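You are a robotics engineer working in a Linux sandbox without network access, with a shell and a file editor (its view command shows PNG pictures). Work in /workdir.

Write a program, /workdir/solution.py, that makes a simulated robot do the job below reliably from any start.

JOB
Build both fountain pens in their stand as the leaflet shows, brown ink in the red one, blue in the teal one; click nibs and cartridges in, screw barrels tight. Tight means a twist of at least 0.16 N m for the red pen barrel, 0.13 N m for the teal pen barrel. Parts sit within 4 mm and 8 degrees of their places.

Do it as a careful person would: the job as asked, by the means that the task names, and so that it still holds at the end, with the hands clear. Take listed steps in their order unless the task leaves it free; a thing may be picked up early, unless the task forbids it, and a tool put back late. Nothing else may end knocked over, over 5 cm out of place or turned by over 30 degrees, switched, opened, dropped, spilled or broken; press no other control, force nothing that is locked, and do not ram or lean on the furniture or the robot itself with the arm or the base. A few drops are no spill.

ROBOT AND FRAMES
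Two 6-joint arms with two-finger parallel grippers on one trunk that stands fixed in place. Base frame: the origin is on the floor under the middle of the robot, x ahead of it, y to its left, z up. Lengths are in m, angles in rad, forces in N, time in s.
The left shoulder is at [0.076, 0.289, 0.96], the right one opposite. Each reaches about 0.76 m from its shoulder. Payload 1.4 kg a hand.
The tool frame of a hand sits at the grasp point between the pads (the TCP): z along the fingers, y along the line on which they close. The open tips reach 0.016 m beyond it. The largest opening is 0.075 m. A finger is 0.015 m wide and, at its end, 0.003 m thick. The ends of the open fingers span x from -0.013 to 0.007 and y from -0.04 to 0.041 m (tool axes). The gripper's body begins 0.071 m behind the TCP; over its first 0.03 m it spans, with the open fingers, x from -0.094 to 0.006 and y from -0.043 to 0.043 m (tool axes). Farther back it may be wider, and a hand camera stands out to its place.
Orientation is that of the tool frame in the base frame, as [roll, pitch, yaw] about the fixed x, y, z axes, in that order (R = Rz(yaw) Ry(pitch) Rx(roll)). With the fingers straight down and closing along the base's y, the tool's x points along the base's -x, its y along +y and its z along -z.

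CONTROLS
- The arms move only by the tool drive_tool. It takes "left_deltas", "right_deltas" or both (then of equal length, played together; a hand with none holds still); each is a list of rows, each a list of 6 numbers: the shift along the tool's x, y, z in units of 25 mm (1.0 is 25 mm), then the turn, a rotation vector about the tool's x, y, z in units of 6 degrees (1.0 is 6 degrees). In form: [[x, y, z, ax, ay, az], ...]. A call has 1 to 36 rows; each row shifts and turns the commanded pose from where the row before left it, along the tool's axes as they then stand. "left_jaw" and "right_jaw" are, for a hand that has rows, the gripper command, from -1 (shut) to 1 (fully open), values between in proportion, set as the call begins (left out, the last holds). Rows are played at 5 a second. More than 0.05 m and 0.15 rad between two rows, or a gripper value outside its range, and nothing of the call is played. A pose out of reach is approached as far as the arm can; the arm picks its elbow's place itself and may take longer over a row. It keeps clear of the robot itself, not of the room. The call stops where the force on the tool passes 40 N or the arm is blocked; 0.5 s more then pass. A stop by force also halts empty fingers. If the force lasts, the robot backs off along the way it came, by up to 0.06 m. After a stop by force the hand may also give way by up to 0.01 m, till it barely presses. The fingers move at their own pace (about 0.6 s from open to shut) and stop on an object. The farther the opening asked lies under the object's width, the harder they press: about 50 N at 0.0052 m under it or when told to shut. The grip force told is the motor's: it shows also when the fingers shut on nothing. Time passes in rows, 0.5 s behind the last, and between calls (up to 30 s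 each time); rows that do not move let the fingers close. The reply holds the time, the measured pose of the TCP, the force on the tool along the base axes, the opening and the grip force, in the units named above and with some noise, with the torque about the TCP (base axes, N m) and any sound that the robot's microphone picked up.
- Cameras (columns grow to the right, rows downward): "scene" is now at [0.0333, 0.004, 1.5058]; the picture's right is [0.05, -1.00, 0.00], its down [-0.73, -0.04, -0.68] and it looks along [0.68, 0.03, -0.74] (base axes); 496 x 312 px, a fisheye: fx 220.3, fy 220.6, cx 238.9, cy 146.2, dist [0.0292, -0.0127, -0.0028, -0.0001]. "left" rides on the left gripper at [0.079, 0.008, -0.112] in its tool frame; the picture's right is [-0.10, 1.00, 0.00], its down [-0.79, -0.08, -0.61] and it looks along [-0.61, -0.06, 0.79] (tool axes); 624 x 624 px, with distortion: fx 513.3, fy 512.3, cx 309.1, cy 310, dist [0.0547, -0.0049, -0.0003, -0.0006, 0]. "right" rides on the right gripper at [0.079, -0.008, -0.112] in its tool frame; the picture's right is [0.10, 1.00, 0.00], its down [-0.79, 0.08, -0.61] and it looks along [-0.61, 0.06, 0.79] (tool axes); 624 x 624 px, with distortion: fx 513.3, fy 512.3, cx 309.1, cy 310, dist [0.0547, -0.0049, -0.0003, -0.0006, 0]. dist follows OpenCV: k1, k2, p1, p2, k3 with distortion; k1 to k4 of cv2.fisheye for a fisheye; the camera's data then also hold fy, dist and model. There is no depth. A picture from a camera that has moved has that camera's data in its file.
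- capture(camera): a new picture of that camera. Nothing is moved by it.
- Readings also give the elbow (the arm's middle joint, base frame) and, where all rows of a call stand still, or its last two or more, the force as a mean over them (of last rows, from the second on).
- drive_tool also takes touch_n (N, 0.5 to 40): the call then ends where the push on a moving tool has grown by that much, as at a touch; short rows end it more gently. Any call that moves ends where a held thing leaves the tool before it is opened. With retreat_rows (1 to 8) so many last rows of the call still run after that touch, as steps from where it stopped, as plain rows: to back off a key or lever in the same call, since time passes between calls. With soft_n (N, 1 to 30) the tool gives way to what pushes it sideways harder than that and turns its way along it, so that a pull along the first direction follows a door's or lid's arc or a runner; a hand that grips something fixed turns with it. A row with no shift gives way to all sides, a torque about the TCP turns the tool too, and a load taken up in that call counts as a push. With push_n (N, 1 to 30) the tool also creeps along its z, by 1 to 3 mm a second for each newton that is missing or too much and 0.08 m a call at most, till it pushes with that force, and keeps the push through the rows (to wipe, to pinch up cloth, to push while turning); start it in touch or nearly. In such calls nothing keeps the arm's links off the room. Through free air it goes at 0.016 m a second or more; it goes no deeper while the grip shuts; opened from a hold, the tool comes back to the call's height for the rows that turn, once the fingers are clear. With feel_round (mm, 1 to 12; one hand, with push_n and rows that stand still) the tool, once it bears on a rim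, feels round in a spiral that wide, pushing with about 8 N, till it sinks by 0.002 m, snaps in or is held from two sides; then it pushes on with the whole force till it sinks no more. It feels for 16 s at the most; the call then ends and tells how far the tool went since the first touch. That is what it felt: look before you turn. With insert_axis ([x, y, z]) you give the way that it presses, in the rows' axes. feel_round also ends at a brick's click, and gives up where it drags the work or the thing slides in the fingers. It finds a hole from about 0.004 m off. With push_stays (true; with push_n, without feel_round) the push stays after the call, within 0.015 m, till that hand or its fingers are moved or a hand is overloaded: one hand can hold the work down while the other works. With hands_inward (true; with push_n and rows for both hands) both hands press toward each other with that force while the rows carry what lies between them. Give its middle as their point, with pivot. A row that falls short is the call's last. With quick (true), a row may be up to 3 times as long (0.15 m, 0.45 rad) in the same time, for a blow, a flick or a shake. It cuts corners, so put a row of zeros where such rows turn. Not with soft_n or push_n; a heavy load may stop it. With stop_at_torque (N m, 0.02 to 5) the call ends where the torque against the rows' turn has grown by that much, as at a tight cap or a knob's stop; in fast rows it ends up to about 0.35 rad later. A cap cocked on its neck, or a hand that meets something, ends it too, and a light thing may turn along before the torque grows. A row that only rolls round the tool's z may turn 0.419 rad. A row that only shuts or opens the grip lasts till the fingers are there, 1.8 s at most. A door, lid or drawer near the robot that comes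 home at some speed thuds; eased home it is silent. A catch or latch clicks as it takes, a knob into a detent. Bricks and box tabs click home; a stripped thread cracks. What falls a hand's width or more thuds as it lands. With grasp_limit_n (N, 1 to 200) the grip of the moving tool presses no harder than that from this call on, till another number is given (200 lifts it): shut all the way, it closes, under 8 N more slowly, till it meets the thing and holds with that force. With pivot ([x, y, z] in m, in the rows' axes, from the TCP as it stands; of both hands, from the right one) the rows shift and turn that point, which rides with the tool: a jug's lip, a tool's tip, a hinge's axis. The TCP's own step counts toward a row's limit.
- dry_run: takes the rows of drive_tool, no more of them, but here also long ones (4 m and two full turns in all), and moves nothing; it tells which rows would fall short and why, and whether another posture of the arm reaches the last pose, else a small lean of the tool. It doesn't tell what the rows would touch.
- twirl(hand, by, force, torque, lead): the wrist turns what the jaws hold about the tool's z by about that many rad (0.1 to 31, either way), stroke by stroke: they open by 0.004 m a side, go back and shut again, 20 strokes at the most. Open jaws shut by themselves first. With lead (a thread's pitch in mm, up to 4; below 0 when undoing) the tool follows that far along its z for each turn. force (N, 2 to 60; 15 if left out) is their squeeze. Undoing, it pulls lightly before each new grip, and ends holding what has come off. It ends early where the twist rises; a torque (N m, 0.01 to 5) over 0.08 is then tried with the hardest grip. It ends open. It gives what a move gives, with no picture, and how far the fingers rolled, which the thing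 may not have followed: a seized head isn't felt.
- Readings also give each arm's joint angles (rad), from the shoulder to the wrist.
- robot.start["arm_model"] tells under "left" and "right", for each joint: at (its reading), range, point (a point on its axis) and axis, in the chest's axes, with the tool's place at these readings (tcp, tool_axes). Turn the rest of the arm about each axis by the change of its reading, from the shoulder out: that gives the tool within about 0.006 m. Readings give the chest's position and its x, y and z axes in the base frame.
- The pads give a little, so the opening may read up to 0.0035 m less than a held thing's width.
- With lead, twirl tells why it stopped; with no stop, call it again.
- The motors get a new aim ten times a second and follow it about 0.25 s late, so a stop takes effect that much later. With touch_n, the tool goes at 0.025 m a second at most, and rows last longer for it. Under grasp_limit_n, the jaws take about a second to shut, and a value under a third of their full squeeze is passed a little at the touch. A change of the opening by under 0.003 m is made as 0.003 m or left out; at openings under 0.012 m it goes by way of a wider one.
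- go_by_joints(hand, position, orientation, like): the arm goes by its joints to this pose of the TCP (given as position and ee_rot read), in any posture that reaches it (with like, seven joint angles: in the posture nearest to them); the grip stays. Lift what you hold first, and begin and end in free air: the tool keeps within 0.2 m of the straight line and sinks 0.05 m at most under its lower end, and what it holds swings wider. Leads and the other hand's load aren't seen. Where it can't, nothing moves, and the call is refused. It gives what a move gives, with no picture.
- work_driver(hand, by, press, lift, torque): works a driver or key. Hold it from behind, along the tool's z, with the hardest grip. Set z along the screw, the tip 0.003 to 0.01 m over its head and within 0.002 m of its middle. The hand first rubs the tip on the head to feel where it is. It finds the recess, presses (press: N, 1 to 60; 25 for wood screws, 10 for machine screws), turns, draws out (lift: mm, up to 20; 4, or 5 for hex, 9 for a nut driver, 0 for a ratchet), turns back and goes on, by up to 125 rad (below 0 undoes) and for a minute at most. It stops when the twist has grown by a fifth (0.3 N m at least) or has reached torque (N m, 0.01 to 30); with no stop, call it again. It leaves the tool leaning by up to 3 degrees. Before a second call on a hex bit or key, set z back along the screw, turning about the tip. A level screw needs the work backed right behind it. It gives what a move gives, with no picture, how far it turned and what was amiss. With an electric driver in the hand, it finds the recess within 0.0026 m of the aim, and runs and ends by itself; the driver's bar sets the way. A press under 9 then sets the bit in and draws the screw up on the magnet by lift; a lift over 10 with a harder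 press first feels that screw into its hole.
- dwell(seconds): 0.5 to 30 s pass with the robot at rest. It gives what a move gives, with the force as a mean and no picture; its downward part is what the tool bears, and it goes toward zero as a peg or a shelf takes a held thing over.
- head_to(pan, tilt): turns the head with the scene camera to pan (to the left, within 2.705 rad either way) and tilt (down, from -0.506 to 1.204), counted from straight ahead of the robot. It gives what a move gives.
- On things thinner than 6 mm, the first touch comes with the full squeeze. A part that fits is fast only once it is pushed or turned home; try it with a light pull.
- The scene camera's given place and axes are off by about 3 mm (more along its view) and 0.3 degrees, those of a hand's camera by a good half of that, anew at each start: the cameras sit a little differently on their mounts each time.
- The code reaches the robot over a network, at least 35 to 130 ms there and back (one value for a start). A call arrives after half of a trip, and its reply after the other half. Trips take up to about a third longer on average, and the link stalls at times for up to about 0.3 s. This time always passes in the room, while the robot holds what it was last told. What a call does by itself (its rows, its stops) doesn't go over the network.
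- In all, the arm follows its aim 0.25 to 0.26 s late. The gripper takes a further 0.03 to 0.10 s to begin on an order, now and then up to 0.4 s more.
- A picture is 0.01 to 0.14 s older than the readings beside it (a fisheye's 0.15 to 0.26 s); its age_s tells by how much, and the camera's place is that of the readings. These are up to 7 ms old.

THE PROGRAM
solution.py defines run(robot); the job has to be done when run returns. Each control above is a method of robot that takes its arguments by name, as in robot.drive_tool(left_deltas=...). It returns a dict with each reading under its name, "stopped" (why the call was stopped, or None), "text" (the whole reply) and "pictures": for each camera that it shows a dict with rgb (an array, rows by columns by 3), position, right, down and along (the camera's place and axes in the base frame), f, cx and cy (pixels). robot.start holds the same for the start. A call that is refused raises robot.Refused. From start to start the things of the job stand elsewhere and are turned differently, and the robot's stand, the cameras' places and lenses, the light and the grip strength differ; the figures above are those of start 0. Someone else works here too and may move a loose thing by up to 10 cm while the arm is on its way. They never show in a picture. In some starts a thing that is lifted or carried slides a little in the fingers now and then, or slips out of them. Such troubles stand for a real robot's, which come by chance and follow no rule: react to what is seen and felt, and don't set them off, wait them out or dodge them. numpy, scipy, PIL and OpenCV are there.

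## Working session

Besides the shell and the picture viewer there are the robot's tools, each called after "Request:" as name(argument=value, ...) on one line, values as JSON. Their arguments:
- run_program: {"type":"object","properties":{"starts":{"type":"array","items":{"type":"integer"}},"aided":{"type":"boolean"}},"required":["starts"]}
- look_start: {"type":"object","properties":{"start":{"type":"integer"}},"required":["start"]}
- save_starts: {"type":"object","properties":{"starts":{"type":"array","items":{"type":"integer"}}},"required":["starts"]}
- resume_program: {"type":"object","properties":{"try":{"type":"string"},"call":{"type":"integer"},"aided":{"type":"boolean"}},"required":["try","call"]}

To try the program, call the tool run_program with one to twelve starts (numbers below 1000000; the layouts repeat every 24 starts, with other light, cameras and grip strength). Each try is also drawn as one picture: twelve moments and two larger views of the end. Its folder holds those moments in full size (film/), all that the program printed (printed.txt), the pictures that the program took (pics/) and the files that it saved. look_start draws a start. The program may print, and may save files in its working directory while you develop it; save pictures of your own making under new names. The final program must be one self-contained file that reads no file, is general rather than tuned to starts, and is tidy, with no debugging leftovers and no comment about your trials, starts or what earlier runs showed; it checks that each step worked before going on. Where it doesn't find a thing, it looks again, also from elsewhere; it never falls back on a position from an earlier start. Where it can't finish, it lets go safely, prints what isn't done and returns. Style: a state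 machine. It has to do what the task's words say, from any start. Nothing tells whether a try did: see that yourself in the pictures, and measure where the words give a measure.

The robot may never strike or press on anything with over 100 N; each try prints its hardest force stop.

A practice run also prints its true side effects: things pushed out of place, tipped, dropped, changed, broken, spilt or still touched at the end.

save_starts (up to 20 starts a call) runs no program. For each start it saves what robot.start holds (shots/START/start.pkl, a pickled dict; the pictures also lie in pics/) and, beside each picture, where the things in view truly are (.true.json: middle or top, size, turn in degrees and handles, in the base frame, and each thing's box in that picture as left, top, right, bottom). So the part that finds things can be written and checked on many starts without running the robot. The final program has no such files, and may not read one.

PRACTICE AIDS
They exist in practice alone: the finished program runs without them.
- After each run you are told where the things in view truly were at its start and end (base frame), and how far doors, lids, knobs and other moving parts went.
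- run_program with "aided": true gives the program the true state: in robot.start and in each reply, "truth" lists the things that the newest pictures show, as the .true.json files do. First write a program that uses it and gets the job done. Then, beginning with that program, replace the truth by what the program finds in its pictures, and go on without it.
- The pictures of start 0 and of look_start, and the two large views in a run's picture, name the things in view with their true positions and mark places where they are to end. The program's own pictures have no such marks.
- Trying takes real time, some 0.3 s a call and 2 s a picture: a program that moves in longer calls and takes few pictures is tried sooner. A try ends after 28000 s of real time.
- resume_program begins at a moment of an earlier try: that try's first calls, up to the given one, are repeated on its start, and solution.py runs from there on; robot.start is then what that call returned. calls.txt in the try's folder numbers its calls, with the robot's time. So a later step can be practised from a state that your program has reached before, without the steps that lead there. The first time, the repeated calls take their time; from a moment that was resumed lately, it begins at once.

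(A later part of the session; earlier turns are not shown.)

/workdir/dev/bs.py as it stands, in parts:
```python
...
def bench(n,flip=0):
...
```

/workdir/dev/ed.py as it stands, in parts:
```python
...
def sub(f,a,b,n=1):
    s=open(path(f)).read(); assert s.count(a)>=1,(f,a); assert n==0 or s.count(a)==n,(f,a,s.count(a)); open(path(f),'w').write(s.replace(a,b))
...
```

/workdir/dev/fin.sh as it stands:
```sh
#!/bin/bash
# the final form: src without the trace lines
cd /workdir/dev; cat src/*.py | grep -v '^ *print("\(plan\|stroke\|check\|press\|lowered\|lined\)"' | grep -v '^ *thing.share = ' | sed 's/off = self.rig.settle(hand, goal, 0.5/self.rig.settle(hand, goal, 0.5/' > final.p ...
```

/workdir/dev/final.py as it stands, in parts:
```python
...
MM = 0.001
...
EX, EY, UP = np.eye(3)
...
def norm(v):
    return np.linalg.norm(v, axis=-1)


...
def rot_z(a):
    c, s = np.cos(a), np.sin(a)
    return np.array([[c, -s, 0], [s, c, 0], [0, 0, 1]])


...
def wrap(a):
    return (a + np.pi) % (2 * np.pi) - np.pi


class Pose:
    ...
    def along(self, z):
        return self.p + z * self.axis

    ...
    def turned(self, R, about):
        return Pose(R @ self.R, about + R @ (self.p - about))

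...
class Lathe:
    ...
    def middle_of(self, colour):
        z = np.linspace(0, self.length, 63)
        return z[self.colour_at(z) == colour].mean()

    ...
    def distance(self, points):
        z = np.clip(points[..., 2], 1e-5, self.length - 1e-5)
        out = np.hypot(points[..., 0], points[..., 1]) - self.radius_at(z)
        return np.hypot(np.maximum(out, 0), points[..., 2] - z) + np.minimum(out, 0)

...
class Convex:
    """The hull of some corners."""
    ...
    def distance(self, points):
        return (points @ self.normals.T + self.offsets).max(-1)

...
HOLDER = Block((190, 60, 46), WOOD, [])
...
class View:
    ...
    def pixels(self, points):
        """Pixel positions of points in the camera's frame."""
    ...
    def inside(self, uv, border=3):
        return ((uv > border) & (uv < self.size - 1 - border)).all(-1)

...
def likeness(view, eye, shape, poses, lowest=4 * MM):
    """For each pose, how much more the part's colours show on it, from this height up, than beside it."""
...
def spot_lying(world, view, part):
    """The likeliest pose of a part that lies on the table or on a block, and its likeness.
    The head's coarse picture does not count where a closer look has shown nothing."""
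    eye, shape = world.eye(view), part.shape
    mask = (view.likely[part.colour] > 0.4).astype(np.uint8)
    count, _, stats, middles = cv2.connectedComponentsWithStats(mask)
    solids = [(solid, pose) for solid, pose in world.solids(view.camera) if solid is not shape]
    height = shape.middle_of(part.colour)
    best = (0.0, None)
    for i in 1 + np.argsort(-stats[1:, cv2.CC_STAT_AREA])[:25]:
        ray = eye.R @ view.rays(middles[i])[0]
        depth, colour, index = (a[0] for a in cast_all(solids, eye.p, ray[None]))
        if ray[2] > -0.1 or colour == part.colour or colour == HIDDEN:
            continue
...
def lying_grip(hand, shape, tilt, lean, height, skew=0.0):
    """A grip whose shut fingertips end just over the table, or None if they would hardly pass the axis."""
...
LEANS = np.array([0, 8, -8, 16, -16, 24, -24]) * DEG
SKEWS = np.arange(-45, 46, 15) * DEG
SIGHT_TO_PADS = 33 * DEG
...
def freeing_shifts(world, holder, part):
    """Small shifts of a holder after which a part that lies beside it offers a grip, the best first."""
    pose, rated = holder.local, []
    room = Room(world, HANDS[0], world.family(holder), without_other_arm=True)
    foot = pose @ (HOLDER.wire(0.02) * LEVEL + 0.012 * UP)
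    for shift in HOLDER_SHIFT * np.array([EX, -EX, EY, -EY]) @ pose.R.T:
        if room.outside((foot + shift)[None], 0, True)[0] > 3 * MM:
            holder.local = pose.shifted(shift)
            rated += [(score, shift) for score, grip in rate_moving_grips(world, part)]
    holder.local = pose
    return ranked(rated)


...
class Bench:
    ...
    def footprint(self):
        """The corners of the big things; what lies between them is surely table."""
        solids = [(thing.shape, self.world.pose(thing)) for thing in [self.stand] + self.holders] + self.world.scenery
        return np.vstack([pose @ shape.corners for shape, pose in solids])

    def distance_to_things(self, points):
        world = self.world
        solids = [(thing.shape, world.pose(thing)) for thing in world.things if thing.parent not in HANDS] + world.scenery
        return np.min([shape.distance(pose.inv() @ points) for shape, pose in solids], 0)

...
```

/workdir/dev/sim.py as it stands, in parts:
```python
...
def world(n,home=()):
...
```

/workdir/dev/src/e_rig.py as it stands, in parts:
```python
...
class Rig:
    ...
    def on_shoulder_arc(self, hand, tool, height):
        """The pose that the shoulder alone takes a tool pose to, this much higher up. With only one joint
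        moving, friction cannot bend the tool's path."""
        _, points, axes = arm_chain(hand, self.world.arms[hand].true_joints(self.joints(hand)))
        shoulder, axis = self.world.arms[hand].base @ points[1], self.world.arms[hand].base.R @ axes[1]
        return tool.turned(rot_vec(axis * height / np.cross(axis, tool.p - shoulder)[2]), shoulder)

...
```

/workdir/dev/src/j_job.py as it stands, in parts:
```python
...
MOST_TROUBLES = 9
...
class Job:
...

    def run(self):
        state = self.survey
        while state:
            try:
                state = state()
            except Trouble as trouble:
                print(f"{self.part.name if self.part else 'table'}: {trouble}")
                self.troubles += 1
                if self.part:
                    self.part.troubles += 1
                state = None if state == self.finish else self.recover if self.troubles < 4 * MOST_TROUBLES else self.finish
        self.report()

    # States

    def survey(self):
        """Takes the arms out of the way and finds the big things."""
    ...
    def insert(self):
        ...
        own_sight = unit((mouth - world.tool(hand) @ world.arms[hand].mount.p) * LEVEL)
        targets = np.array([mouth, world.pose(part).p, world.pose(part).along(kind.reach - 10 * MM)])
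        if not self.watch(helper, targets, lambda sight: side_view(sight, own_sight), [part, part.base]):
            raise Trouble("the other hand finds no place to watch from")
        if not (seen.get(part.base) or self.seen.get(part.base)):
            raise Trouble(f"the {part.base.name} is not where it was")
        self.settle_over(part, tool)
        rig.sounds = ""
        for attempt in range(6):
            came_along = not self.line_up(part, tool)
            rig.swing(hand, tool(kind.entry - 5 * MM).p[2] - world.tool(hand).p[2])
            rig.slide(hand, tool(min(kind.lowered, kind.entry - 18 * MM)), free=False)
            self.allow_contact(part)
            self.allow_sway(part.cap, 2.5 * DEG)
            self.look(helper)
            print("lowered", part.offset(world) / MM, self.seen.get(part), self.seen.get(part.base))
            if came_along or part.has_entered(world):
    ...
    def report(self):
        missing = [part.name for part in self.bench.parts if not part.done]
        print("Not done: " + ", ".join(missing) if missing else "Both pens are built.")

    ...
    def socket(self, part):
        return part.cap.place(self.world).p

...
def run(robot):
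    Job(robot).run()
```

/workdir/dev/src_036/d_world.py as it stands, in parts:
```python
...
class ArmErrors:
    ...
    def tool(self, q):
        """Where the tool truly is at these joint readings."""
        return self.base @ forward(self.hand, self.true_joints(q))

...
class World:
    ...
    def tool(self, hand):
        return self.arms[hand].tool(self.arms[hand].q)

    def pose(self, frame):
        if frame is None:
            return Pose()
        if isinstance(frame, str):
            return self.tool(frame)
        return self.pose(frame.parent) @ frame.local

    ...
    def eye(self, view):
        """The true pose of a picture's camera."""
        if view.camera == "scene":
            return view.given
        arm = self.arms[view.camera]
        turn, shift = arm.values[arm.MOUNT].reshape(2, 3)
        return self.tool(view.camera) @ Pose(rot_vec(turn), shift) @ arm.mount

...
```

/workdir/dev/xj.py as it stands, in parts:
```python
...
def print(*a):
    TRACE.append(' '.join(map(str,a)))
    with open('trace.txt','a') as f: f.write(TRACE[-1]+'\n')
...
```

```bash
cd /workdir/dev; grep -n "def wrap" -B2 -A5 src/a_geom.py; grep -n "LASH\|SAG\|OFFSET" src/*.py; sed -n '/^class Arm/,/^class Thing/p' src/d_world.py | head -75; grep -n "def edges" -A8 src/d_world.py; awk 'length>125{print FILENAME": "FNR": "$0}' src/*.py | cut -c1-190
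```

```text
88-
89-
90:def wrap(a):
91-    return (a + np.pi) % (2 * np.pi) - np.pi
92-
93-
94-class Pose:
95-    """A rigid transform; `@` chains poses or carries points."""
src/d_world.py:21:    OFFSET, PLAY, SAG, LASH, BASE, MOUNT = (slice(i, i + 6) for i in range(0, 36, 6))
class ArmErrors:
    """Joint offsets, passing play, sag under gravity, backlash, and how the arm and its camera sit on their mounts."""

    OFFSET, PLAY, SAG, LASH, BASE, MOUNT = (slice(i, i + 6) for i in range(0, 36, 6))
    SIGMA = np.r_[np.array([1.0, 1.2, 1.3, 2.5, 2.5, 2.5]) * DEG, JOINT_PLAY,
                  np.array([0.01, 1.2, 1.5, 3.5, 3.5, 1]) * DEG, np.full(6, 0.2 * DEG),
                  np.array([0.4, 0.8, 0.01]) * DEG, np.array([13, 9, 7]) * MM, np.full(3, 0.2 * DEG), np.full(3, 2.2 * MM)]

    def __init__(self, hand, mount, slot):
        self.hand, self.mount, self.slot = hand, mount, slot
        self.values, self.base = np.zeros(len(self.SIGMA)), Pose()
        self.q = None
        self.lash = 0.0
        self.gap = 0.075
        self.mount_known = False

    def set(self, values):
        turn, shift = values[self.BASE].reshape(2, 3)
        self.values, self.base = values, Pose().turned(rot_vec(turn), arm_base(self.hand)).shifted(shift)

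    def effect(self, q):
        """The matrix that turns the error values into errors of the joint angles."""
        tool, points, axes = arm_chain(self.hand, q)
        lever = np.cross(axes, tool @ [-0.04, 0, -0.1] - points) @ -UP
        side = np.tanh(lever / 0.015)
        side[0] = self.lash
        return np.hstack([np.eye(6), np.eye(6), np.diag(lever), np.diag(side), np.zeros((6, 12))])

    def true_joints(self, q):
        return q + self.effect(q) @ self.values

    def tool(self, q):
        """Where the tool truly is at these joint readings."""
        return self.base @ forward(self.hand, self.true_joints(q))

    def twist(self, q):
        J = jacobian(self.hand, self.true_joints(q), self.base.inv().p)
        out = np.vstack([self.base.R @ J[3:], self.base.R @ J[:3]]) @ self.effect(q)
        out[:, self.BASE] = twist_about(np.eye(3), self.base @ arm_base(self.hand))
        return out

    def joints_at(self, tool):
        """The true joint angles at which the tool has this pose, or None."""
        return inverse(self.hand, self.base.inv() @ tool)

    def read_joints(self, tool):
        """The joint readings at which the tool truly has this pose, or None."""
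        true = self.joints_at(tool)
        if true is None:
            return None
        q = true - self.effect(true) @ self.values
        return true - self.effect(q) @ self.values


def twist_about(R, pivot):
    """Rows of spin, then of speed at the origin, for turns about the pivot and for shifts, along these axes."""
    return np.block([[R, np.zeros((3, 3))], [skew(pivot) @ R, R]])


class Edges:
    """Edge samples: pixel positions, normals, the colours expected on both sides, and derivatives."""

    FIELDS = ("uv", "normal", "inner", "outer", "owner", "motion", "point")

    def __init__(self, **fields):
        self.__dict__.update(fields)

    def where(self, keep):
        return Edges(**{name: getattr(self, name)[keep] for name in self.FIELDS})

    def __len__(self):
        return len(self.uv)


class World:
278:    def edges(self, view, things):
279-        """The edges of these things that the picture should show."""
280-        eye, eye_twist = self.eye(view), self.eye_twist(view)
281-        parts = []
282-        for thing in things:
283-            pose = eye.inv() @ self.pose(thing)
284-            distance = norm(pose @ thing.shape.centre)
285-            spacing = 3.3 if isinstance(thing.shape, Lathe) else 5
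286-            points, tangents = thing.shape.edges(pose.inv().p, spacing * distance / view.focal[0])
src/h_grips.py: 149:     grips = [lying_grip(hand, part.shape, tilt, *way) for way in itertools.product(LEANS, heights, SKEWS if awkward else [0])]
src/h_grips.py: 182:     found = [(score - 0.3 * abs(np.cos(grip.tilt)) - 0.5 * np.cos(grip.tilt + SIGHT_TO_PADS) ** 2, grip) for score, grip in found]
src/i_bench.py: 54:             return likeness(view, self.world.eye(view), part.shape, nearby, HOLDER.height - part.kind.slot.p[2] + 3 * MM).max()
src/i_bench.py: 89:             guesses += [(pose.turned(rot_z(turn), pose.along(part.shape.middle_of(part.colour))), 10 * MM) for turn in (0, np.pi)]
src/i_bench.py: 125:         return view.inside(view.pixels(seen_from), 0.08 * view.size) & (depth > norm(seen_from)) & (seen_from[:, 2] > 0.6 * norm(seen_from))
src/i_bench.py: 131:         spots = spots[(Convex(self.footprint()).distance(spots) < 0.1) & (self.distance_to_things(spots) > 0.01) & (reach < 0.72)]
src/i_bench.py: 141:         between, before = (Convex(np.vstack([corners, corners - ahead * EX])).distance(spots + MM * UP) < 0 for ahead in (0, 0.13))
src/j_job.py: 56:         parts = self.order = self.order or sorted(self.bench.parts, key=lambda part: (kinds.index(part.kind), -self.socket(part)[0]))
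src/j_job.py: 227:         print("plan", plan.hold.hand, plan.hold.tilt / DEG, plan.hold.spin / DEG, plan.hold.height, plan.turn.tilt / DEG, plan.turn.spin / DEG, plan.turn.height, plan.angl
src/j_job.py: 250:         print("stroke", round(barrel.turned / DEG), plan.squeeze, "%.3f" % self.twist(), rig.sounds, barrel.offset(world)[2] / MM, angle_between(pen.axis, UP) / DEG, barre
src/j_job.py: 521:         goal, beyond = (self.rig.on_shoulder_arc(hand, tool(part.kind.entry - 1.5 * MM), height) for height in (0.015, 0.016))
```

```bash
cd /workdir/dev; export OMP_NUM_THREADS=1; cat > t35.py <<'E'
from ed import *
sub('a_geom','''def wrap(a):
    return (a + np.pi) % (2 * np.pi) - np.pi


''','')
sub('d_world','''    OFFSET, PLAY, SAG, LASH, BASE, MOUNT = (slice(i, i + 6) for i in range(0, 36, 6))''','''    PLAY, BASE, MOUNT = slice(6, 12), slice(24, 30), slice(30, 36)''')
sub('g_find','count, _, stats, middles = cv2.connectedComponentsWithStats(mask)','stats, middles = cv2.connectedComponentsWithStats(mask)[2:]')
sub('h_grips','rated += [(score, shift) for score, grip in','rated += [(score, shift) for score, _ in')
sub('j_job','for attempt in range(6):','for _ in range(6):')
sub('h_grips','''    grips = [lying_grip(hand, part.shape, tilt, *way) for way in itertools.product(LEANS, heights, SKEWS if awkward else [0])]
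''','''    ways = itertools.product(LEANS, heights, SKEWS if awkward else [0])
    grips = [lying_grip(hand, part.shape, tilt, *way) for way in ways]
''')
sub('h_grips','''np.cos(grip.tilt + SIGHT_TO_PADS) ** 2, grip) for score, grip in found]''','''np.cos(grip.tilt + SIGHT_TO_PADS) ** 2, grip)
             for score, grip in found]''')
sub('i_bench','''            return likeness(view, self.world.eye(view), part.shape, nearby, HOLDER.height - part.kind.slot.p[2] + 3 * MM).max()''','''            lowest = HOLDER.height - part.kind.slot.p[2] + 3 * MM
            return likeness(view, self.world.eye(view), part.shape, nearby, lowest).max()''')
sub('i_bench','''            guesses += [(pose.turned(rot_z(turn), pose.along(part.shape.middle_of(part.colour))), 10 * MM) for turn in (0, np.pi)]''','''            middle = pose.along(part.shape.middle_of(part.colour))
            guesses += [(pose.turned(rot_z(turn), middle), 10 * MM) for turn in (0, np.pi)]''')
sub('i_bench','''        return view.inside(view.pixels(seen_from), 0.08 * view.size) & (depth > norm(seen_from)) & (seen_from[:, 2] > 0.6 * norm(seen_from))''','''        ahead = seen_from[:, 2] > 0.6 * norm(seen_from)
        return ahead & view.inside(view.pixels(seen_from), 0.08 * view.size) & (depth > norm(seen_from))''')
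sub('i_bench','''        spots = spots[(Convex(self.footprint()).distance(spots) < 0.1) & (self.distance_to_things(spots) > 0.01) & (reach < 0.72)]''','''        about = Convex(self.footprint()).distance(spots) < 0.1
        spots = spots[about & (self.distance_to_things(spots) > 0.01) & (reach < 0.72)]''')
sub('i_bench','''.distance(spots + MM * UP) < 0 for ahead in (0, 0.13))''','''.distance(spots + MM * UP) < 0
                           for ahead in (0, 0.13))''')
sub('j_job','''        parts = self.order = self.order or sorted(self.bench.parts, key=lambda part: (kinds.index(part.kind), -self.socket(part)[0]))''','''        parts = self.order = self.order or sorted(
            self.bench.parts, key=lambda part: (kinds.index(part.kind), -self.socket(part)[0]))''')
sub('j_job','''        goal, beyond = (self.rig.on_shoulder_arc(hand, tool(part.kind.entry - 1.5 * MM), height) for height in (0.015, 0.016))''','''        entering = tool(part.kind.entry - 1.5 * MM)
        goal, beyond = (self.rig.on_shoulder_arc(hand, entering, height) for height in (0.015, 0.016))''')
sub('j_job','''    def run(self):
        state = self.survey
        while state:
            try:
                state = state()
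            except Trouble as trouble:
                print(f"{self.part.name if self.part else 'table'}: {trouble}")
                self.troubles += 1
                if self.part:
                    self.part.troubles += 1
                state = None if state == self.finish else self.recover if self.troubles < 4 * MOST_TROUBLES else self.finish
        self.report()
''','''    def run(self):
        """Whatever goes wrong in a state, the job recovers and goes on, till the troubles are too many."""
        state = self.survey
        while state:
            try:
                state = state()
            except Exception as trouble:
                print(f"{self.part.name if self.part else 'table'}: {trouble}")
                self.troubles += 1
                if self.part:
                    self.part.troubles += 1
                if state == self.finish:
                    break
                state = self.recover if self.troubles < 4 * MOST_TROUBLES else self.finish
        self.report()
''')
E
python3 t35.py; sed -n '278,300p' src/d_world.py | grep -n "eye"; ./fin.sh; ./mk.sh; python3 t33.py 037_start21:106 | cut -c1-150; grep -n "wrap(" src/*.py
```

```text
3:        eye, eye_twist = self.eye(view), self.eye_twist(view)
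6:            pose = eye.inv() @ self.pose(thing)
20:            found = cast_all(self.solids(view.camera), eye.p, view.rays(probes) @ eye.R.T)
start21 106 before bar 4.5(1.1) nib -0.3(0.0) cap 1.1(0.9) after bar 3.0(0.4) nib -0.3(0.0) cap -0.3(0.3) err [-3.  -2.   2.4]
```

```bash
cd /workdir/dev; cp -r src src_038; cp final.py ../solution.py; cp final.py final_038.py; wc ../solution.py
```

```text
  2887  17029 141073 ../solution.py
```

Request:
run_program(starts=[112,113,114,115,116,117,118,119,120,121,122,123])

```text
start 112: the program ran to its end; ended at 2122 s after 980 calls; force stops 0; side effects: none; picture: runs/038_start112/film.png
truly, at the start (base frame, m): pen stand middle [0.405, 0.037, 0.756], turned 43.0 degrees; red desk pen cap middle [0.45, 0.284, 0.794], turned -15.0 degrees; red pen barrel middle [0.498, 0.27, 0.823], turned -15.0 degrees; teal nib section middle [0.521, 0.169, 0.748], turned 38.0 degrees; blue ink cartridge middle [0.401, 0.297, 0.793], turned -15.0 degrees; teal pen barrel middle [0.473, -0.116, 0.823], turned 4.0 degrees; pen part holder middle [0.425, 0.29, 0.772], turned -15.0 degrees; pen part holder middle [0.398, -0.12, 0.772], turned 4.0 degrees; pen leaflet middle [0.674, 0.1, 0.873], turned -90.0 degrees
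truly, at the end (base frame, m): pen stand middle [0.405, 0.037, 0.756], turned 43.0 degrees; red desk pen cap middle [0.372, 0.007, 0.778], turned -15.0 degrees; teal desk pen cap middle [0.438, 0.067, 0.778], turned 10.0 degrees; red nib section middle [0.372, 0.007, 0.8], turned 93.0 degrees; red pen barrel middle [0.372, 0.007, 0.857], turned -58.0 degrees; teal nib section middle [0.438, 0.067, 0.8], turned 67.0 degrees; teal pen barrel middle [0.438, 0.067, 0.857], turned 49.0 degrees; pen part holder middle [0.425, 0.29, 0.772], turned -15.0 degrees; pen part holder middle [0.398, -0.121, 0.772], turned 4.0 degrees
The teal cap is in.
The red cap is in.
The teal nib section is in.
The red nib section is in.
The blue cartridge is in.
The brown cartridge is in.
The teal barrel took a twist of 0.20 N m.
The teal barrel is in.
red barrel: the left arm was stopped (out of reach)
The red barrel took a twist of 0.26 N m.
The red barrel is in.
Both pens are built.

start 113: the program ran to its end; ended at 2764 s after 1321 calls; force stops 0; side effects: none; picture: runs/038_start113/film.png
truly, at the start (base frame, m): pen stand middle [0.543, 0.092, 0.756], turned 78.0 degrees; red desk pen cap middle [0.524, 0.269, 0.794], turned -10.0 degrees; teal desk pen cap middle [0.531, -0.091, 0.794], turned 30.0 degrees; red nib section middle [0.457, 0.025, 0.748], turned -170.0 degrees; brown ink cartridge middle [0.488, -0.115, 0.793], turned 30.0 degrees; red pen barrel middle [0.573, 0.26, 0.823], turned -10.0 degrees; teal nib section middle [0.411, 0.114, 0.748], turned 47.0 degrees; teal pen barrel middle [0.575, -0.066, 0.823], turned 30.0 degrees; pen part holder middle [0.51, -0.103, 0.772], turned 30.0 degrees; pen part holder middle [0.499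, 0.274, 0.772], turned -10.0 degrees
truly, at the end (base frame, m): pen stand middle [0.542, 0.092, 0.756], turned 78.0 degrees; red desk pen cap middle [0.533, 0.048, 0.778], turned -44.0 degrees; teal desk pen cap middle [0.551, 0.136, 0.778], turned 76.0 degrees; red nib section middle [0.533, 0.048, 0.8], turned -161.0 degrees; red pen barrel middle [0.533, 0.048, 0.857], turned -8.0 degrees; teal nib section middle [0.551, 0.136, 0.8], turned -179.0 degrees; teal pen barrel middle [0.551, 0.136, 0.857], turned 16.0 degrees; pen part holder middle [0.499, 0.273, 0.772], turned -10.0 degrees
The teal cap is in.
The red cap is in.
The teal nib section is in.
red nib section: it is not to be seen in the fingers
The red nib section is in.
The blue cartridge is in.
The brown cartridge is in.
The teal barrel took a twist of 0.15 N m.
The teal barrel is in.
red barrel: the right arm finds no free way
The red barrel took a twist of 0.39 N m.
The red barrel is in.
Both pens are built.

start 114: the program ran to its end; ended at 1790 s after 850 calls; force stops 0; side effects: none; picture: runs/038_start114/film.png
truly, at the start (base frame, m): pen stand middle [0.413, -0.08, 0.756], turned -34.0 degrees; teal desk pen cap middle [0.423, -0.222, 0.794], turned 0.0 degrees; red nib section middle [0.476, 0.047, 0.748], turned 163.0 degrees; brown ink cartridge middle [0.373, -0.222, 0.793], turned 0.0 degrees; red pen barrel middle [0.522, 0.213, 0.823], turned -3.0 degrees; blue ink cartridge middle [0.422, 0.218, 0.793], turned -3.0 degrees; teal pen barrel middle [0.473, -0.223, 0.823], turned 0.0 degrees; pen part holder middle [0.398, -0.222, 0.772], turned 0.0 degrees; pen part holder middle [0.447, 0.217, 0.772], turned -3.0 degrees
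truly, at the end (base frame, m): pen stand middle [0.413, -0.08, 0.756], turned -34.0 degrees; red desk pen cap middle [0.376, -0.055, 0.778], turned -10.0 degrees; teal desk pen cap middle [0.45, -0.105, 0.778], turned -3.0 degrees; red nib section middle [0.376, -0.055, 0.8], turned 115.0 degrees; red pen barrel middle [0.376, -0.055, 0.857], turned -73.0 degrees; teal nib section middle [0.45, -0.105, 0.8], turned 146.0 degrees; teal pen barrel middle [0.45, -0.105, 0.857], turned -65.0 degrees; pen part holder middle [0.398, -0.222, 0.772], turned 0.0 degrees; pen part holder middle [0.447, 0.217, 0.772], turned -3.0 degrees
The teal cap is in.
The red cap is in.
The teal nib section is in.
red nib section: the right arm has no free way back
The red nib section is in.
The blue cartridge is in.
The brown cartridge is in.
The teal barrel took a twist of 0.45 N m.
The teal barrel is in.
The red barrel took a twist of 0.33 N m.
The red barrel is in.
Both pens are built.

start 115: the program ran to its end; ended at 2133 s after 1000 calls; force stops 0; side effects: none; picture: runs/038_start115/film.png
truly, at the start (base frame, m): pen stand middle [0.45, 0.055, 0.756], turned 77.0 degrees; red desk pen cap middle [0.523, 0.32, 0.794], turned 11.0 degrees; teal desk pen cap middle [0.484, -0.123, 0.794], turned 6.0 degrees; red pen barrel middle [0.572, 0.329, 0.823], turned 11.0 degrees; teal nib section middle [0.584, 0.066, 0.748], turned 67.0 degrees; blue ink cartridge middle [0.474, 0.31, 0.793], turned 11.0 degrees; teal pen barrel middle [0.533, -0.117, 0.823], turned 6.0 degrees; pen part holder middle [0.499, 0.315, 0.772], turned 11.0 degrees; pen part holder middle [0.459, -0.125, 0.772], turned 6.0 degrees; pen leaflet middle [0.724, 0.1,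 0.873], turned -90.0 degrees
truly, at the end (base frame, m): pen stand middle [0.45, 0.054, 0.756], turned 77.0 degrees; red desk pen cap middle [0.44, 0.01, 0.778], turned -3.0 degrees; teal desk pen cap middle [0.46, 0.098, 0.778], turned -6.0 degrees; red nib section middle [0.44, 0.01, 0.8], turned 28.0 degrees; red pen barrel middle [0.44, 0.011, 0.857], turned 2.0 degrees; teal nib section middle [0.46, 0.098, 0.8], turned 27.0 degrees; teal pen barrel middle [0.46, 0.098, 0.857], turned -68.0 degrees; pen part holder middle [0.499, 0.315, 0.772], turned 11.0 degrees; pen part holder middle [0.459, -0.126, 0.772], turned 6.0 degrees
The teal cap is in.
The red cap is in.
The teal nib section is in.
red nib section: it has turned in the fingers
red nib section: the right arm was stopped (stopped in row 4 (right hand): the held thing left the tool; the commanded pose is now the measured one)
The red nib section is in.
The blue cartridge is in.
The brown cartridge is in.
The teal barrel took a twist of 0.25 N m.
The teal barrel is in.
red barrel: the left arm was stopped (out of reach)
The red barrel took a twist of 0.32 N m.
The red barrel is in.
Both pens are built.

start 116: the program ran to its end; ended at 2075 s after 1030 calls; force stops 0; side effects: none; picture: runs/038_start116/film.png
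truly, at the start (base frame, m): pen stand middle [0.446, -0.022, 0.756], turned 90.0 degrees; red desk pen cap middle [0.486, 0.211, 0.794], turned 1.0 degrees; teal desk pen cap middle [0.455, -0.223, 0.794], turned 1.0 degrees; red nib section middle [0.316, -0.06, 0.748], turned -145.0 degrees; brown ink cartridge middle [0.405, -0.224, 0.793], turned 1.0 degrees; red pen barrel middle [0.536, 0.212, 0.823], turned 1.0 degrees; blue ink cartridge middle [0.436, 0.21, 0.793], turned 1.0 degrees; teal pen barrel middle [0.505, -0.223, 0.823], turned 1.0 degrees; pen part holder middle [0.43, -0.223, 0.772], turned 1.0 degrees; pen part holder middle [0.461, 0.211, 0.772], turned 1.0 degrees; pen leaflet middle [0.683, -0.036, 0.873], turned -90.0 degrees
truly, at the end (base frame, m): pen stand middle [0.446, -0.022, 0.756], turned 90.0 degrees; red desk pen cap middle [0.446, -0.067, 0.778], turned -7.0 degrees; teal desk pen cap middle [0.446, 0.023, 0.778], turned -14.0 degrees; red nib section middle [0.446, -0.067, 0.8], turned 161.0 degrees; red pen barrel middle [0.446, -0.067, 0.857], turned -109.0 degrees; teal nib section middle [0.446, 0.023, 0.8], turned -99.0 degrees; teal pen barrel middle [0.446, 0.023, 0.857], turned -32.0 degrees; pen part holder middle [0.43, -0.223, 0.772], turned 0.0 degrees; pen part holder middle [0.461, 0.211, 0.772], turned 1.0 degrees
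The red cap is in.
The teal cap is in.
The red nib section is in.
The teal nib section is in.
The brown cartridge is in.
The blue cartridge is in.
red barrel: the left arm finds no free way
The red barrel took a twist of 0.31 N m.
The red barrel is in.
The teal barrel took a twist of 0.24 N m.
The teal barrel is in.
Both pens are built.

start 117: the program ran to its end; ended at 1886 s after 975 calls; force stops 0; side effects: none; picture: runs/038_start117/film.png
truly, at the start (base frame, m): pen stand middle [0.444, 0.015, 0.756], turned -98.0 degrees; red desk pen cap middle [0.473, 0.229, 0.794], turned -2.0 degrees; teal desk pen cap middle [0.442, -0.204, 0.794], turned -2.0 degrees; red nib section middle [0.424, -0.118, 0.748], turned 139.0 degrees; brown ink cartridge middle [0.392, -0.203, 0.793], turned -2.0 degrees; red pen barrel middle [0.523, 0.227, 0.823], turned -2.0 degrees; blue ink cartridge middle [0.423, 0.231, 0.793], turned -2.0 degrees; teal pen barrel middle [0.492, -0.206, 0.823], turned -2.0 degrees; pen part holder middle [0.417, -0.203, 0.772], turned -2.0 degrees; pen part holder middle [0.448, 0.23, 0.772], turned -2.0 degrees; pen leaflet middle [0.647, -0.041, 0.873], turned -96.0 degrees
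truly, at the end (base frame, m): pen stand middle [0.444, 0.015, 0.756], turned -98.0 degrees; red nib section middle [0.451, 0.06, 0.8], turned 133.0 degrees; red pen barrel middle [0.451, 0.06, 0.857], turned -25.0 degrees; teal nib section middle [0.438, -0.03, 0.8], turned -155.0 degrees; teal pen barrel middle [0.438, -0.03, 0.857], turned -66.0 degrees; pen part holder middle [0.448, 0.23, 0.772], turned -2.0 degrees; pen part holder middle [0.417, -0.203, 0.772], turned -2.0 degrees
The red cap is in.
The teal cap is in.
The red nib section is in.
The teal nib section is in.
The brown cartridge is in.
The blue cartridge is in.
The red barrel took a twist of 0.24 N m.
The red barrel is in.
The teal barrel took a twist of 0.21 N m.
The teal barrel is in.
Both pens are built.

start 118: the program ran to its end; ended at 1747 s after 846 calls; force stops 0; side effects: none; picture: runs/038_start118/film.png
truly, at the start (base frame, m): pen stand middle [0.481, 0.07, 0.756], turned 63.0 degrees; teal desk pen cap middle [0.521, -0.148, 0.794], turned 3.0 degrees; red nib section middle [0.351, -0.106, 0.748], turned 138.0 degrees; brown ink cartridge middle [0.471, -0.15, 0.793], turned 3.0 degrees; red pen barrel middle [0.551, 0.211, 0.823], turned 1.0 degrees; teal nib section middle [0.52, 0.316, 0.748], turned -78.0 degrees; blue ink cartridge middle [0.451, 0.21, 0.793], turned 1.0 degrees; teal pen barrel middle [0.57, -0.146, 0.823], turned 3.0 degrees; pen part holder middle [0.496, -0.149, 0.772], turned 3.0 degrees; pen part holder middle [0.476, 0.211, 0.772], turned 1.0 degrees
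truly, at the end (base frame, m): pen stand middle [0.481, 0.07, 0.756], turned 63.0 degrees; red desk pen cap middle [0.461, 0.03, 0.778], turned -19.0 degrees; teal desk pen cap middle [0.502, 0.109, 0.778], turned 37.0 degrees; red nib section middle [0.461, 0.03, 0.8], turned -178.0 degrees; red pen barrel middle [0.461, 0.03, 0.857], turned -91.0 degrees; teal nib section middle [0.502, 0.109, 0.8], turned 174.0 degrees; teal pen barrel middle [0.502, 0.109, 0.857], turned -13.0 degrees; pen part holder middle [0.476, 0.211, 0.772], turned 1.0 degrees; pen part holder middle [0.495, -0.149, 0.772], turned 3.0 degrees
teal cap: the left arm does not reach that far
The teal cap is in.
The red cap is in.
The teal nib section is in.
The red nib section is in.
The blue cartridge is in.
The brown cartridge is in.
The teal barrel took a twist of 0.47 N m.
The teal barrel is in.
The red barrel took a twist of 0.26 N m.
The red barrel is in.
Both pens are built.

start 119: the program ran to its end; ended at 1881 s after 937 calls; force stops 0; side effects: none; picture: runs/038_start119/film.png
truly, at the start (base frame, m): pen stand middle [0.364, -0.018, 0.756], turned 177.0 degrees; red desk pen cap middle [0.421, 0.241, 0.794], turned 1.0 degrees; teal desk pen cap middle [0.398, -0.168, 0.794], turned -8.0 degrees; red nib section middle [0.503, -0.199, 0.748], turned -20.0 degrees; brown ink cartridge middle [0.349, -0.161, 0.793], turned -8.0 degrees; red pen barrel middle [0.471, 0.242, 0.823], turned 1.0 degrees; teal nib section middle [0.355, 0.133, 0.748], turned 173.0 degrees; blue ink cartridge middle [0.371, 0.241, 0.793], turned 1.0 degrees; teal pen barrel middle [0.448, -0.175, 0.823], turned -8.0 degrees; pen part holder middle [0.373, -0.164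, 0.772], turned -8.0 degrees; pen part holder middle [0.396, 0.241, 0.772], turned 1.0 degrees; pen leaflet middle [0.624, 0.0, 0.873], turned -90.0 degrees
truly, at the end (base frame, m): pen stand middle [0.364, -0.018, 0.756], turned 177.0 degrees; red desk pen cap middle [0.409, -0.02, 0.778], turned -3.0 degrees; teal desk pen cap middle [0.319, -0.016, 0.778], turned 12.0 degrees; red nib section middle [0.409, -0.02, 0.8], turned -180.0 degrees; red pen barrel middle [0.409, -0.02, 0.857], turned 1.0 degrees; teal nib section middle [0.319, -0.016, 0.8], turned 100.0 degrees; teal pen barrel middle [0.319, -0.016, 0.857], turned -49.0 degrees; pen part holder middle [0.396, 0.241, 0.772], turned 1.0 degrees; pen part holder middle [0.373, -0.164, 0.772], turned -8.0 degrees
The red cap is in.
The teal cap is in.
The red nib section is in.
The teal nib section is in.
The brown cartridge is in.
The blue cartridge is in.
The red barrel took a twist of 0.26 N m.
The red barrel is in.
The teal barrel took a twist of 0.33 N m.
The teal barrel is in.
Both pens are built.

start 120: the program ran to its end; ended at 2232 s after 1125 calls; force stops 0; side effects: none; picture: runs/038_start120/film.png
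truly, at the start (base frame, m): pen stand middle [0.574, 0.016, 0.756], turned -91.0 degrees; red desk pen cap middle [0.473, 0.205, 0.794], turned -23.0 degrees; teal desk pen cap middle [0.527, -0.167, 0.794], turned -11.0 degrees; red nib section middle [0.477, -0.022, 0.748], turned -153.0 degrees; brown ink cartridge middle [0.478, -0.157, 0.793], turned -11.0 degrees; red pen barrel middle [0.519, 0.186, 0.823], turned -23.0 degrees; teal nib section middle [0.395, 0.001, 0.748], turned 10.0 degrees; blue ink cartridge middle [0.427, 0.225, 0.793], turned -23.0 degrees; teal pen barrel middle [0.576, -0.176, 0.823], turned -11.0 degrees; pen part holder middle [0.502, -0.162, 0.772], turned -11.0 degrees; pen part holder middle [0.45, 0.215, 0.772], turned -23.0 degrees
truly, at the end (base frame, m): pen stand middle [0.574, 0.016, 0.756], turned -90.0 degrees; red pen barrel middle [0.573, 0.061, 0.857], turned -68.0 degrees; teal nib section middle [0.573, -0.028, 0.8], turned -155.0 degrees; teal pen barrel middle [0.573, -0.028, 0.857], turned -117.0 degrees; pen part holder middle [0.45, 0.216, 0.772], turned -23.0 degrees; pen part holder middle [0.502, -0.161, 0.772], turned -11.0 degrees
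The red cap is in.
The teal cap is in.
The red nib section is in.
The teal nib section is in.
The brown cartridge is in.
The blue cartridge is in.
red barrel: the right arm finds no free way
red barrel: the right arm finds no free way
The red barrel took a twist of 0.25 N m.
The red barrel is in.
teal barrel: the left arm was stopped (out of reach)
The teal barrel took a twist of 0.30 N m.
The teal barrel is in.
Both pens are built.

start 121: the program ran to its end; ended at 1673 s after 864 calls; force stops 0; side effects: none; picture: runs/038_start121/film.png
truly, at the start (base frame, m): pen stand middle [0.508, 0.034, 0.756], turned 146.0 degrees; teal desk pen cap middle [0.544, -0.163, 0.794], turned -13.0 degrees; red nib section middle [0.61, -0.271, 0.748], turned -118.0 degrees; brown ink cartridge middle [0.495, -0.152, 0.793], turned -13.0 degrees; red pen barrel middle [0.618, 0.168, 0.823], turned -4.0 degrees; teal nib section middle [0.427, 0.184, 0.748], turned 74.0 degrees; teal pen barrel middle [0.593, -0.175, 0.823], turned -13.0 degrees; pen part holder middle [0.52, -0.157, 0.772], turned -13.0 degrees; pen part holder middle [0.544, 0.173, 0.772], turned -4.0 degrees
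truly, at the end (base frame, m): pen stand middle [0.508, 0.034, 0.756], turned 146.0 degrees; red desk pen cap middle [0.545, 0.009, 0.778], turned -1.0 degrees; teal desk pen cap middle [0.47, 0.059, 0.778], turned 27.0 degrees; red nib section middle [0.545, 0.009, 0.8], turned -115.0 degrees; red pen barrel middle [0.545, 0.009, 0.857], turned -23.0 degrees; teal nib section middle [0.47, 0.059, 0.8], turned 149.0 degrees; teal pen barrel middle [0.471, 0.059, 0.857], turned 35.0 degrees; pen part holder middle [0.52, -0.157, 0.772], turned -13.0 degrees; pen part holder middle [0.544, 0.173, 0.772], turned -4.0 degrees
The red cap is in.
The teal cap is in.
The red nib section is in.
The teal nib section is in.
The brown cartridge is in.
The blue cartridge is in.
The red barrel took a twist of 0.24 N m.
The red barrel is in.
The teal barrel took a twist of 0.39 N m.
The teal barrel is in.
Both pens are built.

start 122: the program ran to its end; ended at 1675 s after 798 calls; force stops 0; side effects: none; picture: runs/038_start122/film.png
truly, at the start (base frame, m): pen stand middle [0.428, -0.063, 0.756], turned 155.0 degrees; red desk pen cap middle [0.488, 0.201, 0.794], turned -8.0 degrees; teal desk pen cap middle [0.472, -0.218, 0.794], turned -4.0 degrees; brown ink cartridge middle [0.422, -0.214, 0.793], turned -4.0 degrees; red pen barrel middle [0.538, 0.194, 0.823], turned -8.0 degrees; blue ink cartridge middle [0.439, 0.208, 0.793], turned -8.0 degrees; teal pen barrel middle [0.521, -0.222, 0.823], turned -4.0 degrees; pen part holder middle [0.447, -0.216, 0.772], turned -4.0 degrees; pen part holder middle [0.463, 0.205, 0.772], turned -8.0 degrees; pen leaflet middle [0.674, 0.0, 0.873], turned -90.0 degrees
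truly, at the end (base frame, m): pen stand middle [0.428, -0.063, 0.756], turned 155.0 degrees; red desk pen cap middle [0.469, -0.082, 0.778], turned -25.0 degrees; teal desk pen cap middle [0.388, -0.044, 0.778], turned 37.0 degrees; red nib section middle [0.469, -0.082, 0.8], turned 88.0 degrees; red pen barrel middle [0.469, -0.082, 0.857], turned -140.0 degrees; teal nib section middle [0.388, -0.044, 0.8], turned 79.0 degrees; teal pen barrel middle [0.388, -0.044, 0.857], turned -6.0 degrees; pen part holder middle [0.447, -0.216, 0.772], turned -4.0 degrees; pen part holder middle [0.463, 0.205, 0.772], turned -8.0 degrees
The red cap is in.
The teal cap is in.
The red nib section is in.
The teal nib section is in.
The brown cartridge is in.
The blue cartridge is in.
The red barrel took a twist of 0.42 N m.
The red barrel is in.
The teal barrel took a twist of 0.21 N m.
The teal barrel is in.
Both pens are built.

start 123: the program ran to its end; ended at 2207 s after 1209 calls; force stops 0; side effects: none; picture: runs/038_start123/film.png
truly, at the start (base frame, m): pen stand middle [0.38, 0.07, 0.756], turned -37.0 degrees; red desk pen cap middle [0.369, 0.207, 0.794], turned -2.0 degrees; teal desk pen cap middle [0.376, -0.172, 0.794], turned 6.0 degrees; red nib section middle [0.492, -0.282, 0.748], turned -32.0 degrees; brown ink cartridge middle [0.327, -0.177, 0.793], turned 6.0 degrees; red pen barrel middle [0.419, 0.206, 0.823], turned -2.0 degrees; teal nib section middle [0.426, -0.082, 0.748], turned -70.0 degrees; blue ink cartridge middle [0.319, 0.209, 0.793], turned -2.0 degrees; teal pen barrel middle [0.426, -0.166, 0.823], turned 6.0 degrees; pen part holder middle [0.352, -0.175, 0.772], turned 6.0 degrees; pen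 part holder middle [0.344, 0.208, 0.772], turned -2.0 degrees; pen leaflet middle [0.604, 0.02, 0.873], turned -89.0 degrees
truly, at the end (base frame, m): pen stand middle [0.38, 0.07, 0.756], turned -37.0 degrees; red desk pen cap middle [0.344, 0.097, 0.778], turned -16.0 degrees; teal desk pen cap middle [0.415, 0.043, 0.778], turned 33.0 degrees; red nib section middle [0.344, 0.097, 0.8], turned -101.0 degrees; red pen barrel middle [0.344, 0.097, 0.857], turned -50.0 degrees; teal nib section middle [0.415, 0.043, 0.8], turned -148.0 degrees; teal pen barrel middle [0.415, 0.043, 0.857], turned 40.0 degrees; pen part holder middle [0.344, 0.208, 0.772], turned -2.0 degrees; pen part holder middle [0.352, -0.175, 0.772], turned 6.0 degrees
The teal cap is in.
The red cap is in.
The teal nib section is in.
The red nib section is in.
The blue cartridge is in.
The brown cartridge is in.
teal barrel: the left arm finds no free way
teal barrel: the left arm finds no free way
The teal barrel took a twist of 0.26 N m.
The teal barrel is in.
The red barrel took a twist of 0.35 N m.
The red barrel is in.
Both pens are built.
```

```bash
cd /workdir; ls runs/038_start113; sed -n '700,703p' runs/038_start113/calls.txt | cut -c1-400; grep -c . runs/038_start113/calls.txt; cd dev; ./tr.sh 035_start17 700 | grep -A1 "^hold"| cut -c1-420
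```

```text
calls.txt
film
film.png
pics
printed.txt
solution.py
700 1256.5 s go_by_joints
701 1256.7 s capture
702 1258.1 s go_by_joints
703 1259.0 s go_by_joints
1292
hold teal barrel @463 #90 ; plan left 71 330 56 80 90 64 20
reach teal barrel @482 #93 12 16 12 15 12 19 16 19 16 18 17 22 23 18 18 22 19 21 20 17 28 20 19 22 19 26 26 24 25 20 23 22 24 30 24 25 25 18 25 22 27 23 20 28 22 27 23 20 27 20 26 22 24 27 20 25 26 28 38 38 28 52 30 34 30 36 34 32 37 38 ; The teal barrel took a twist of 0.29 N m. ; ck [0.1 0.4 1.2]
--
hold red barrel @1037 #177 ; plan left 69 300 51 72 100 64 50
reach red barrel @1052 #180 10 11 5 9 10 13 7 10 11 8 8 9 7 8 6 8 7 6 10 13 12 35 41 ; The red barrel took a twist of 0.32 N m. ; ck [0.2 0.2 0.9 ]
```

View /workdir/runs/038_start113/film.png

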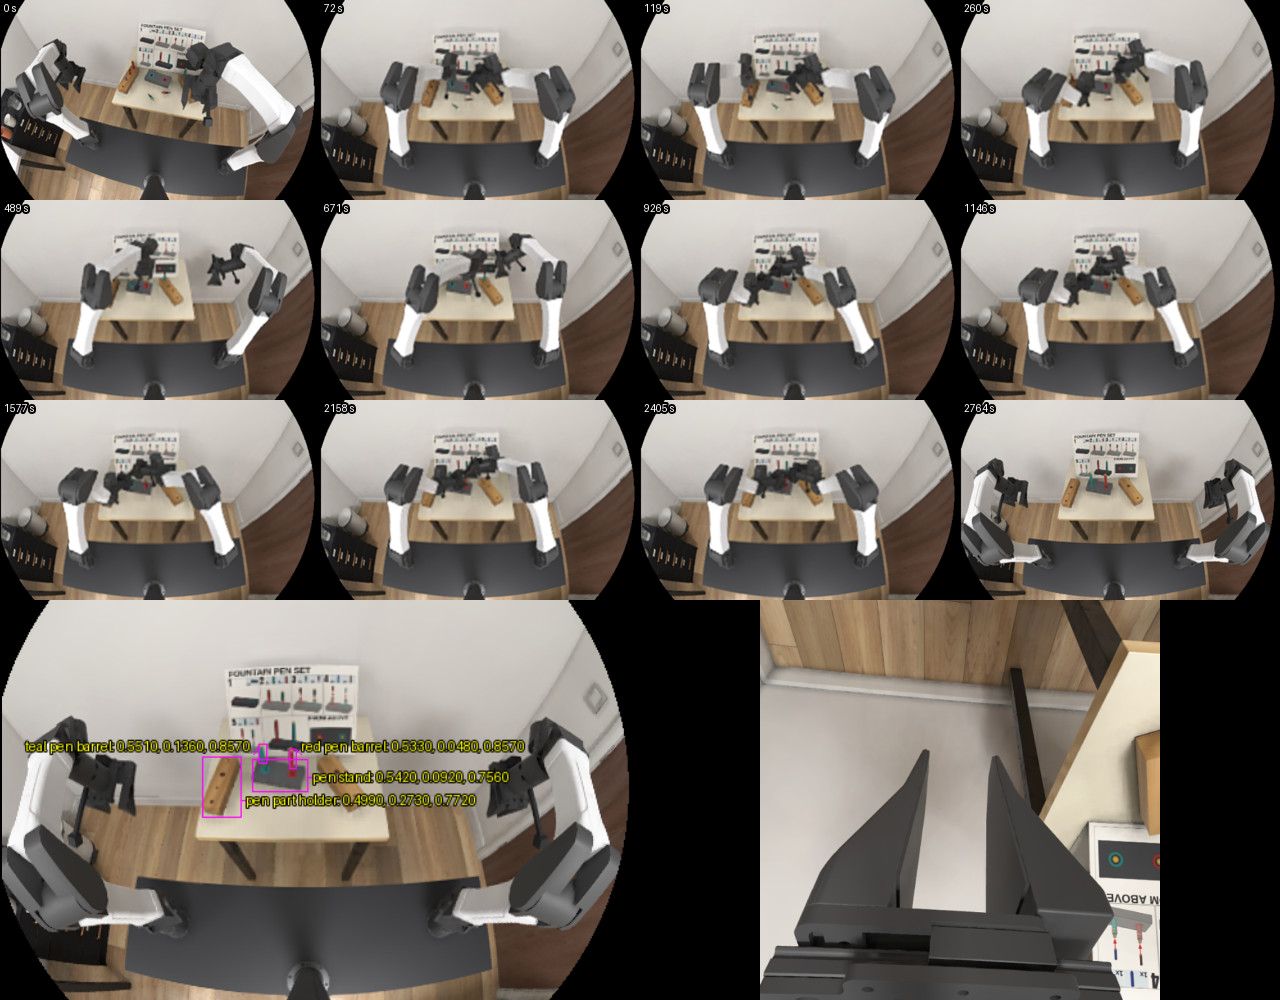

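```bash
cd /workdir/dev; export OMP_NUM_THREADS=1; cat tw.py; python3 tw.py 035_start17 teal | tail -22 | cut -c1-150; for r in "036_start4 teal" "036_start6 red" "037_start40 red" "037_start35 teal"; do echo $r; python3 tw.py $r | tail -7 | cut -c1-150; done
```

```text
"""tw.py RUN colour : per stroke, true turn of the barrel against the nib"""
from st import *
import sys,re
run,c=sys.argv[1:3]; L,shots=data.load(run); L=[l for l in L if l[0]!='note']; last={}; prev=None; out=[]; tot=0
look=0
for l in open(f'/workdir/runs/{run}/trace.txt'):
    m=re.match(r'  look (\d+)',l)
    if m: look=int(m[1])
    m=re.match(r'== (\w+) (\w+)',l)
    if m: cur=m[2]
    if l.startswith('plan') and cur==c: out.append('\n'+re.sub(r'(\.\d{3})\d+',r'\1',l.strip())+'\n')
    m=re.match(r'stroke (\d+) (\d+) (\S+) +(\S+) (\S+)',l)
    if m and cur==c:
        def yaws(n):
            try: b=truth(run,n,c+' barrel'); k=min((truth(run,n,c+' '+x) for x in('nib section','cap')),key=lambda t:t[3]); return b,truth(run,n,c+' nib section')
            except KeyError: return None,None
        b,n=yaws(look); b2,n2=yaws(look+1)
        if b2 is None: continue
        d=lambda a,b:(a-b+180)%360-180
        db,dn=d(b[1],b2[1]),d(n[1],n2[1]); tot+=db-dn
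        out.append('%d/%d:%s '%(db,dn,m[3][:4]))
print(''.join(out),'total',tot)

plan left 71.0 330.0 0.056 80.0 90.0 0.064 20.0
20/0:0.11 18/0:0.16 18/0:0.11 19/0:0.15 18/1:0.12 19/0:0.19 18/0:0.16 19/0:0.19 19/0:0.16 17/0:0.17 19/0:0.17 19/0:0.22 18/0:0.22 18/0:0.18 19/0:0.18 
036_start4 teal

plan left -45.0 70.0 0.057 72.0 100.0 0.049 100.0
98/0:0.08 100/0:0.10 100/0:0.06 98/0:0.09 99/0:0.09 100/0:0.07 99/0:0.09 98/0:0.09 100/0:0.07 99/0:0.07 50/0:0.11 35/1:0.28 5/0:0.22 0/0:0.22 1/1:0.23
036_start6 red

plan left -36.0 70.0 0.057 80.0 90.0 0.049 100.0

plan left -36.0 70.0 0.057 80.0 80.0 0.049 90.0
91/0:0.12 90/0:0.10 90/0:0.10 90/0:0.11 90/0:0.06 91/0:0.09 89/1:0.11 91/0:0.11 90/0:0.06 90/0:0.09 90/0:0.10 50/0:0.08 38/1:0.32 0/0:0.26 3/1:0.28 1/
037_start40 red

plan right -36.0 300.0 0.057 80.0 330.0 0.064 59.999
60/0:0.08 60/0:0.09 60/0:0.09 60/0:0.10 61/0:0.11 60/0:0.08 60/0:0.09 60/0:0.11 60/0:0.09 60/0:0.12 61/0:0.08 59/0:0.10 60/0:0.08 61/0:0.09 61/0:0.10 
037_start35 teal

plan left 69.0 300.0 0.051 65.0 80.0 0.064 29.999
29/0:0.06 29/0:0.06 30/0:0.09 29/0:0.09 30/0:0.09 30/0:0.06 29/0:0.07 31/0:0.11 29/0:0.10 30/0:0.09 29/-1:0.04 30/0:0.06 30/0:0.06 30/0:0.10 30/0:0.10
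```

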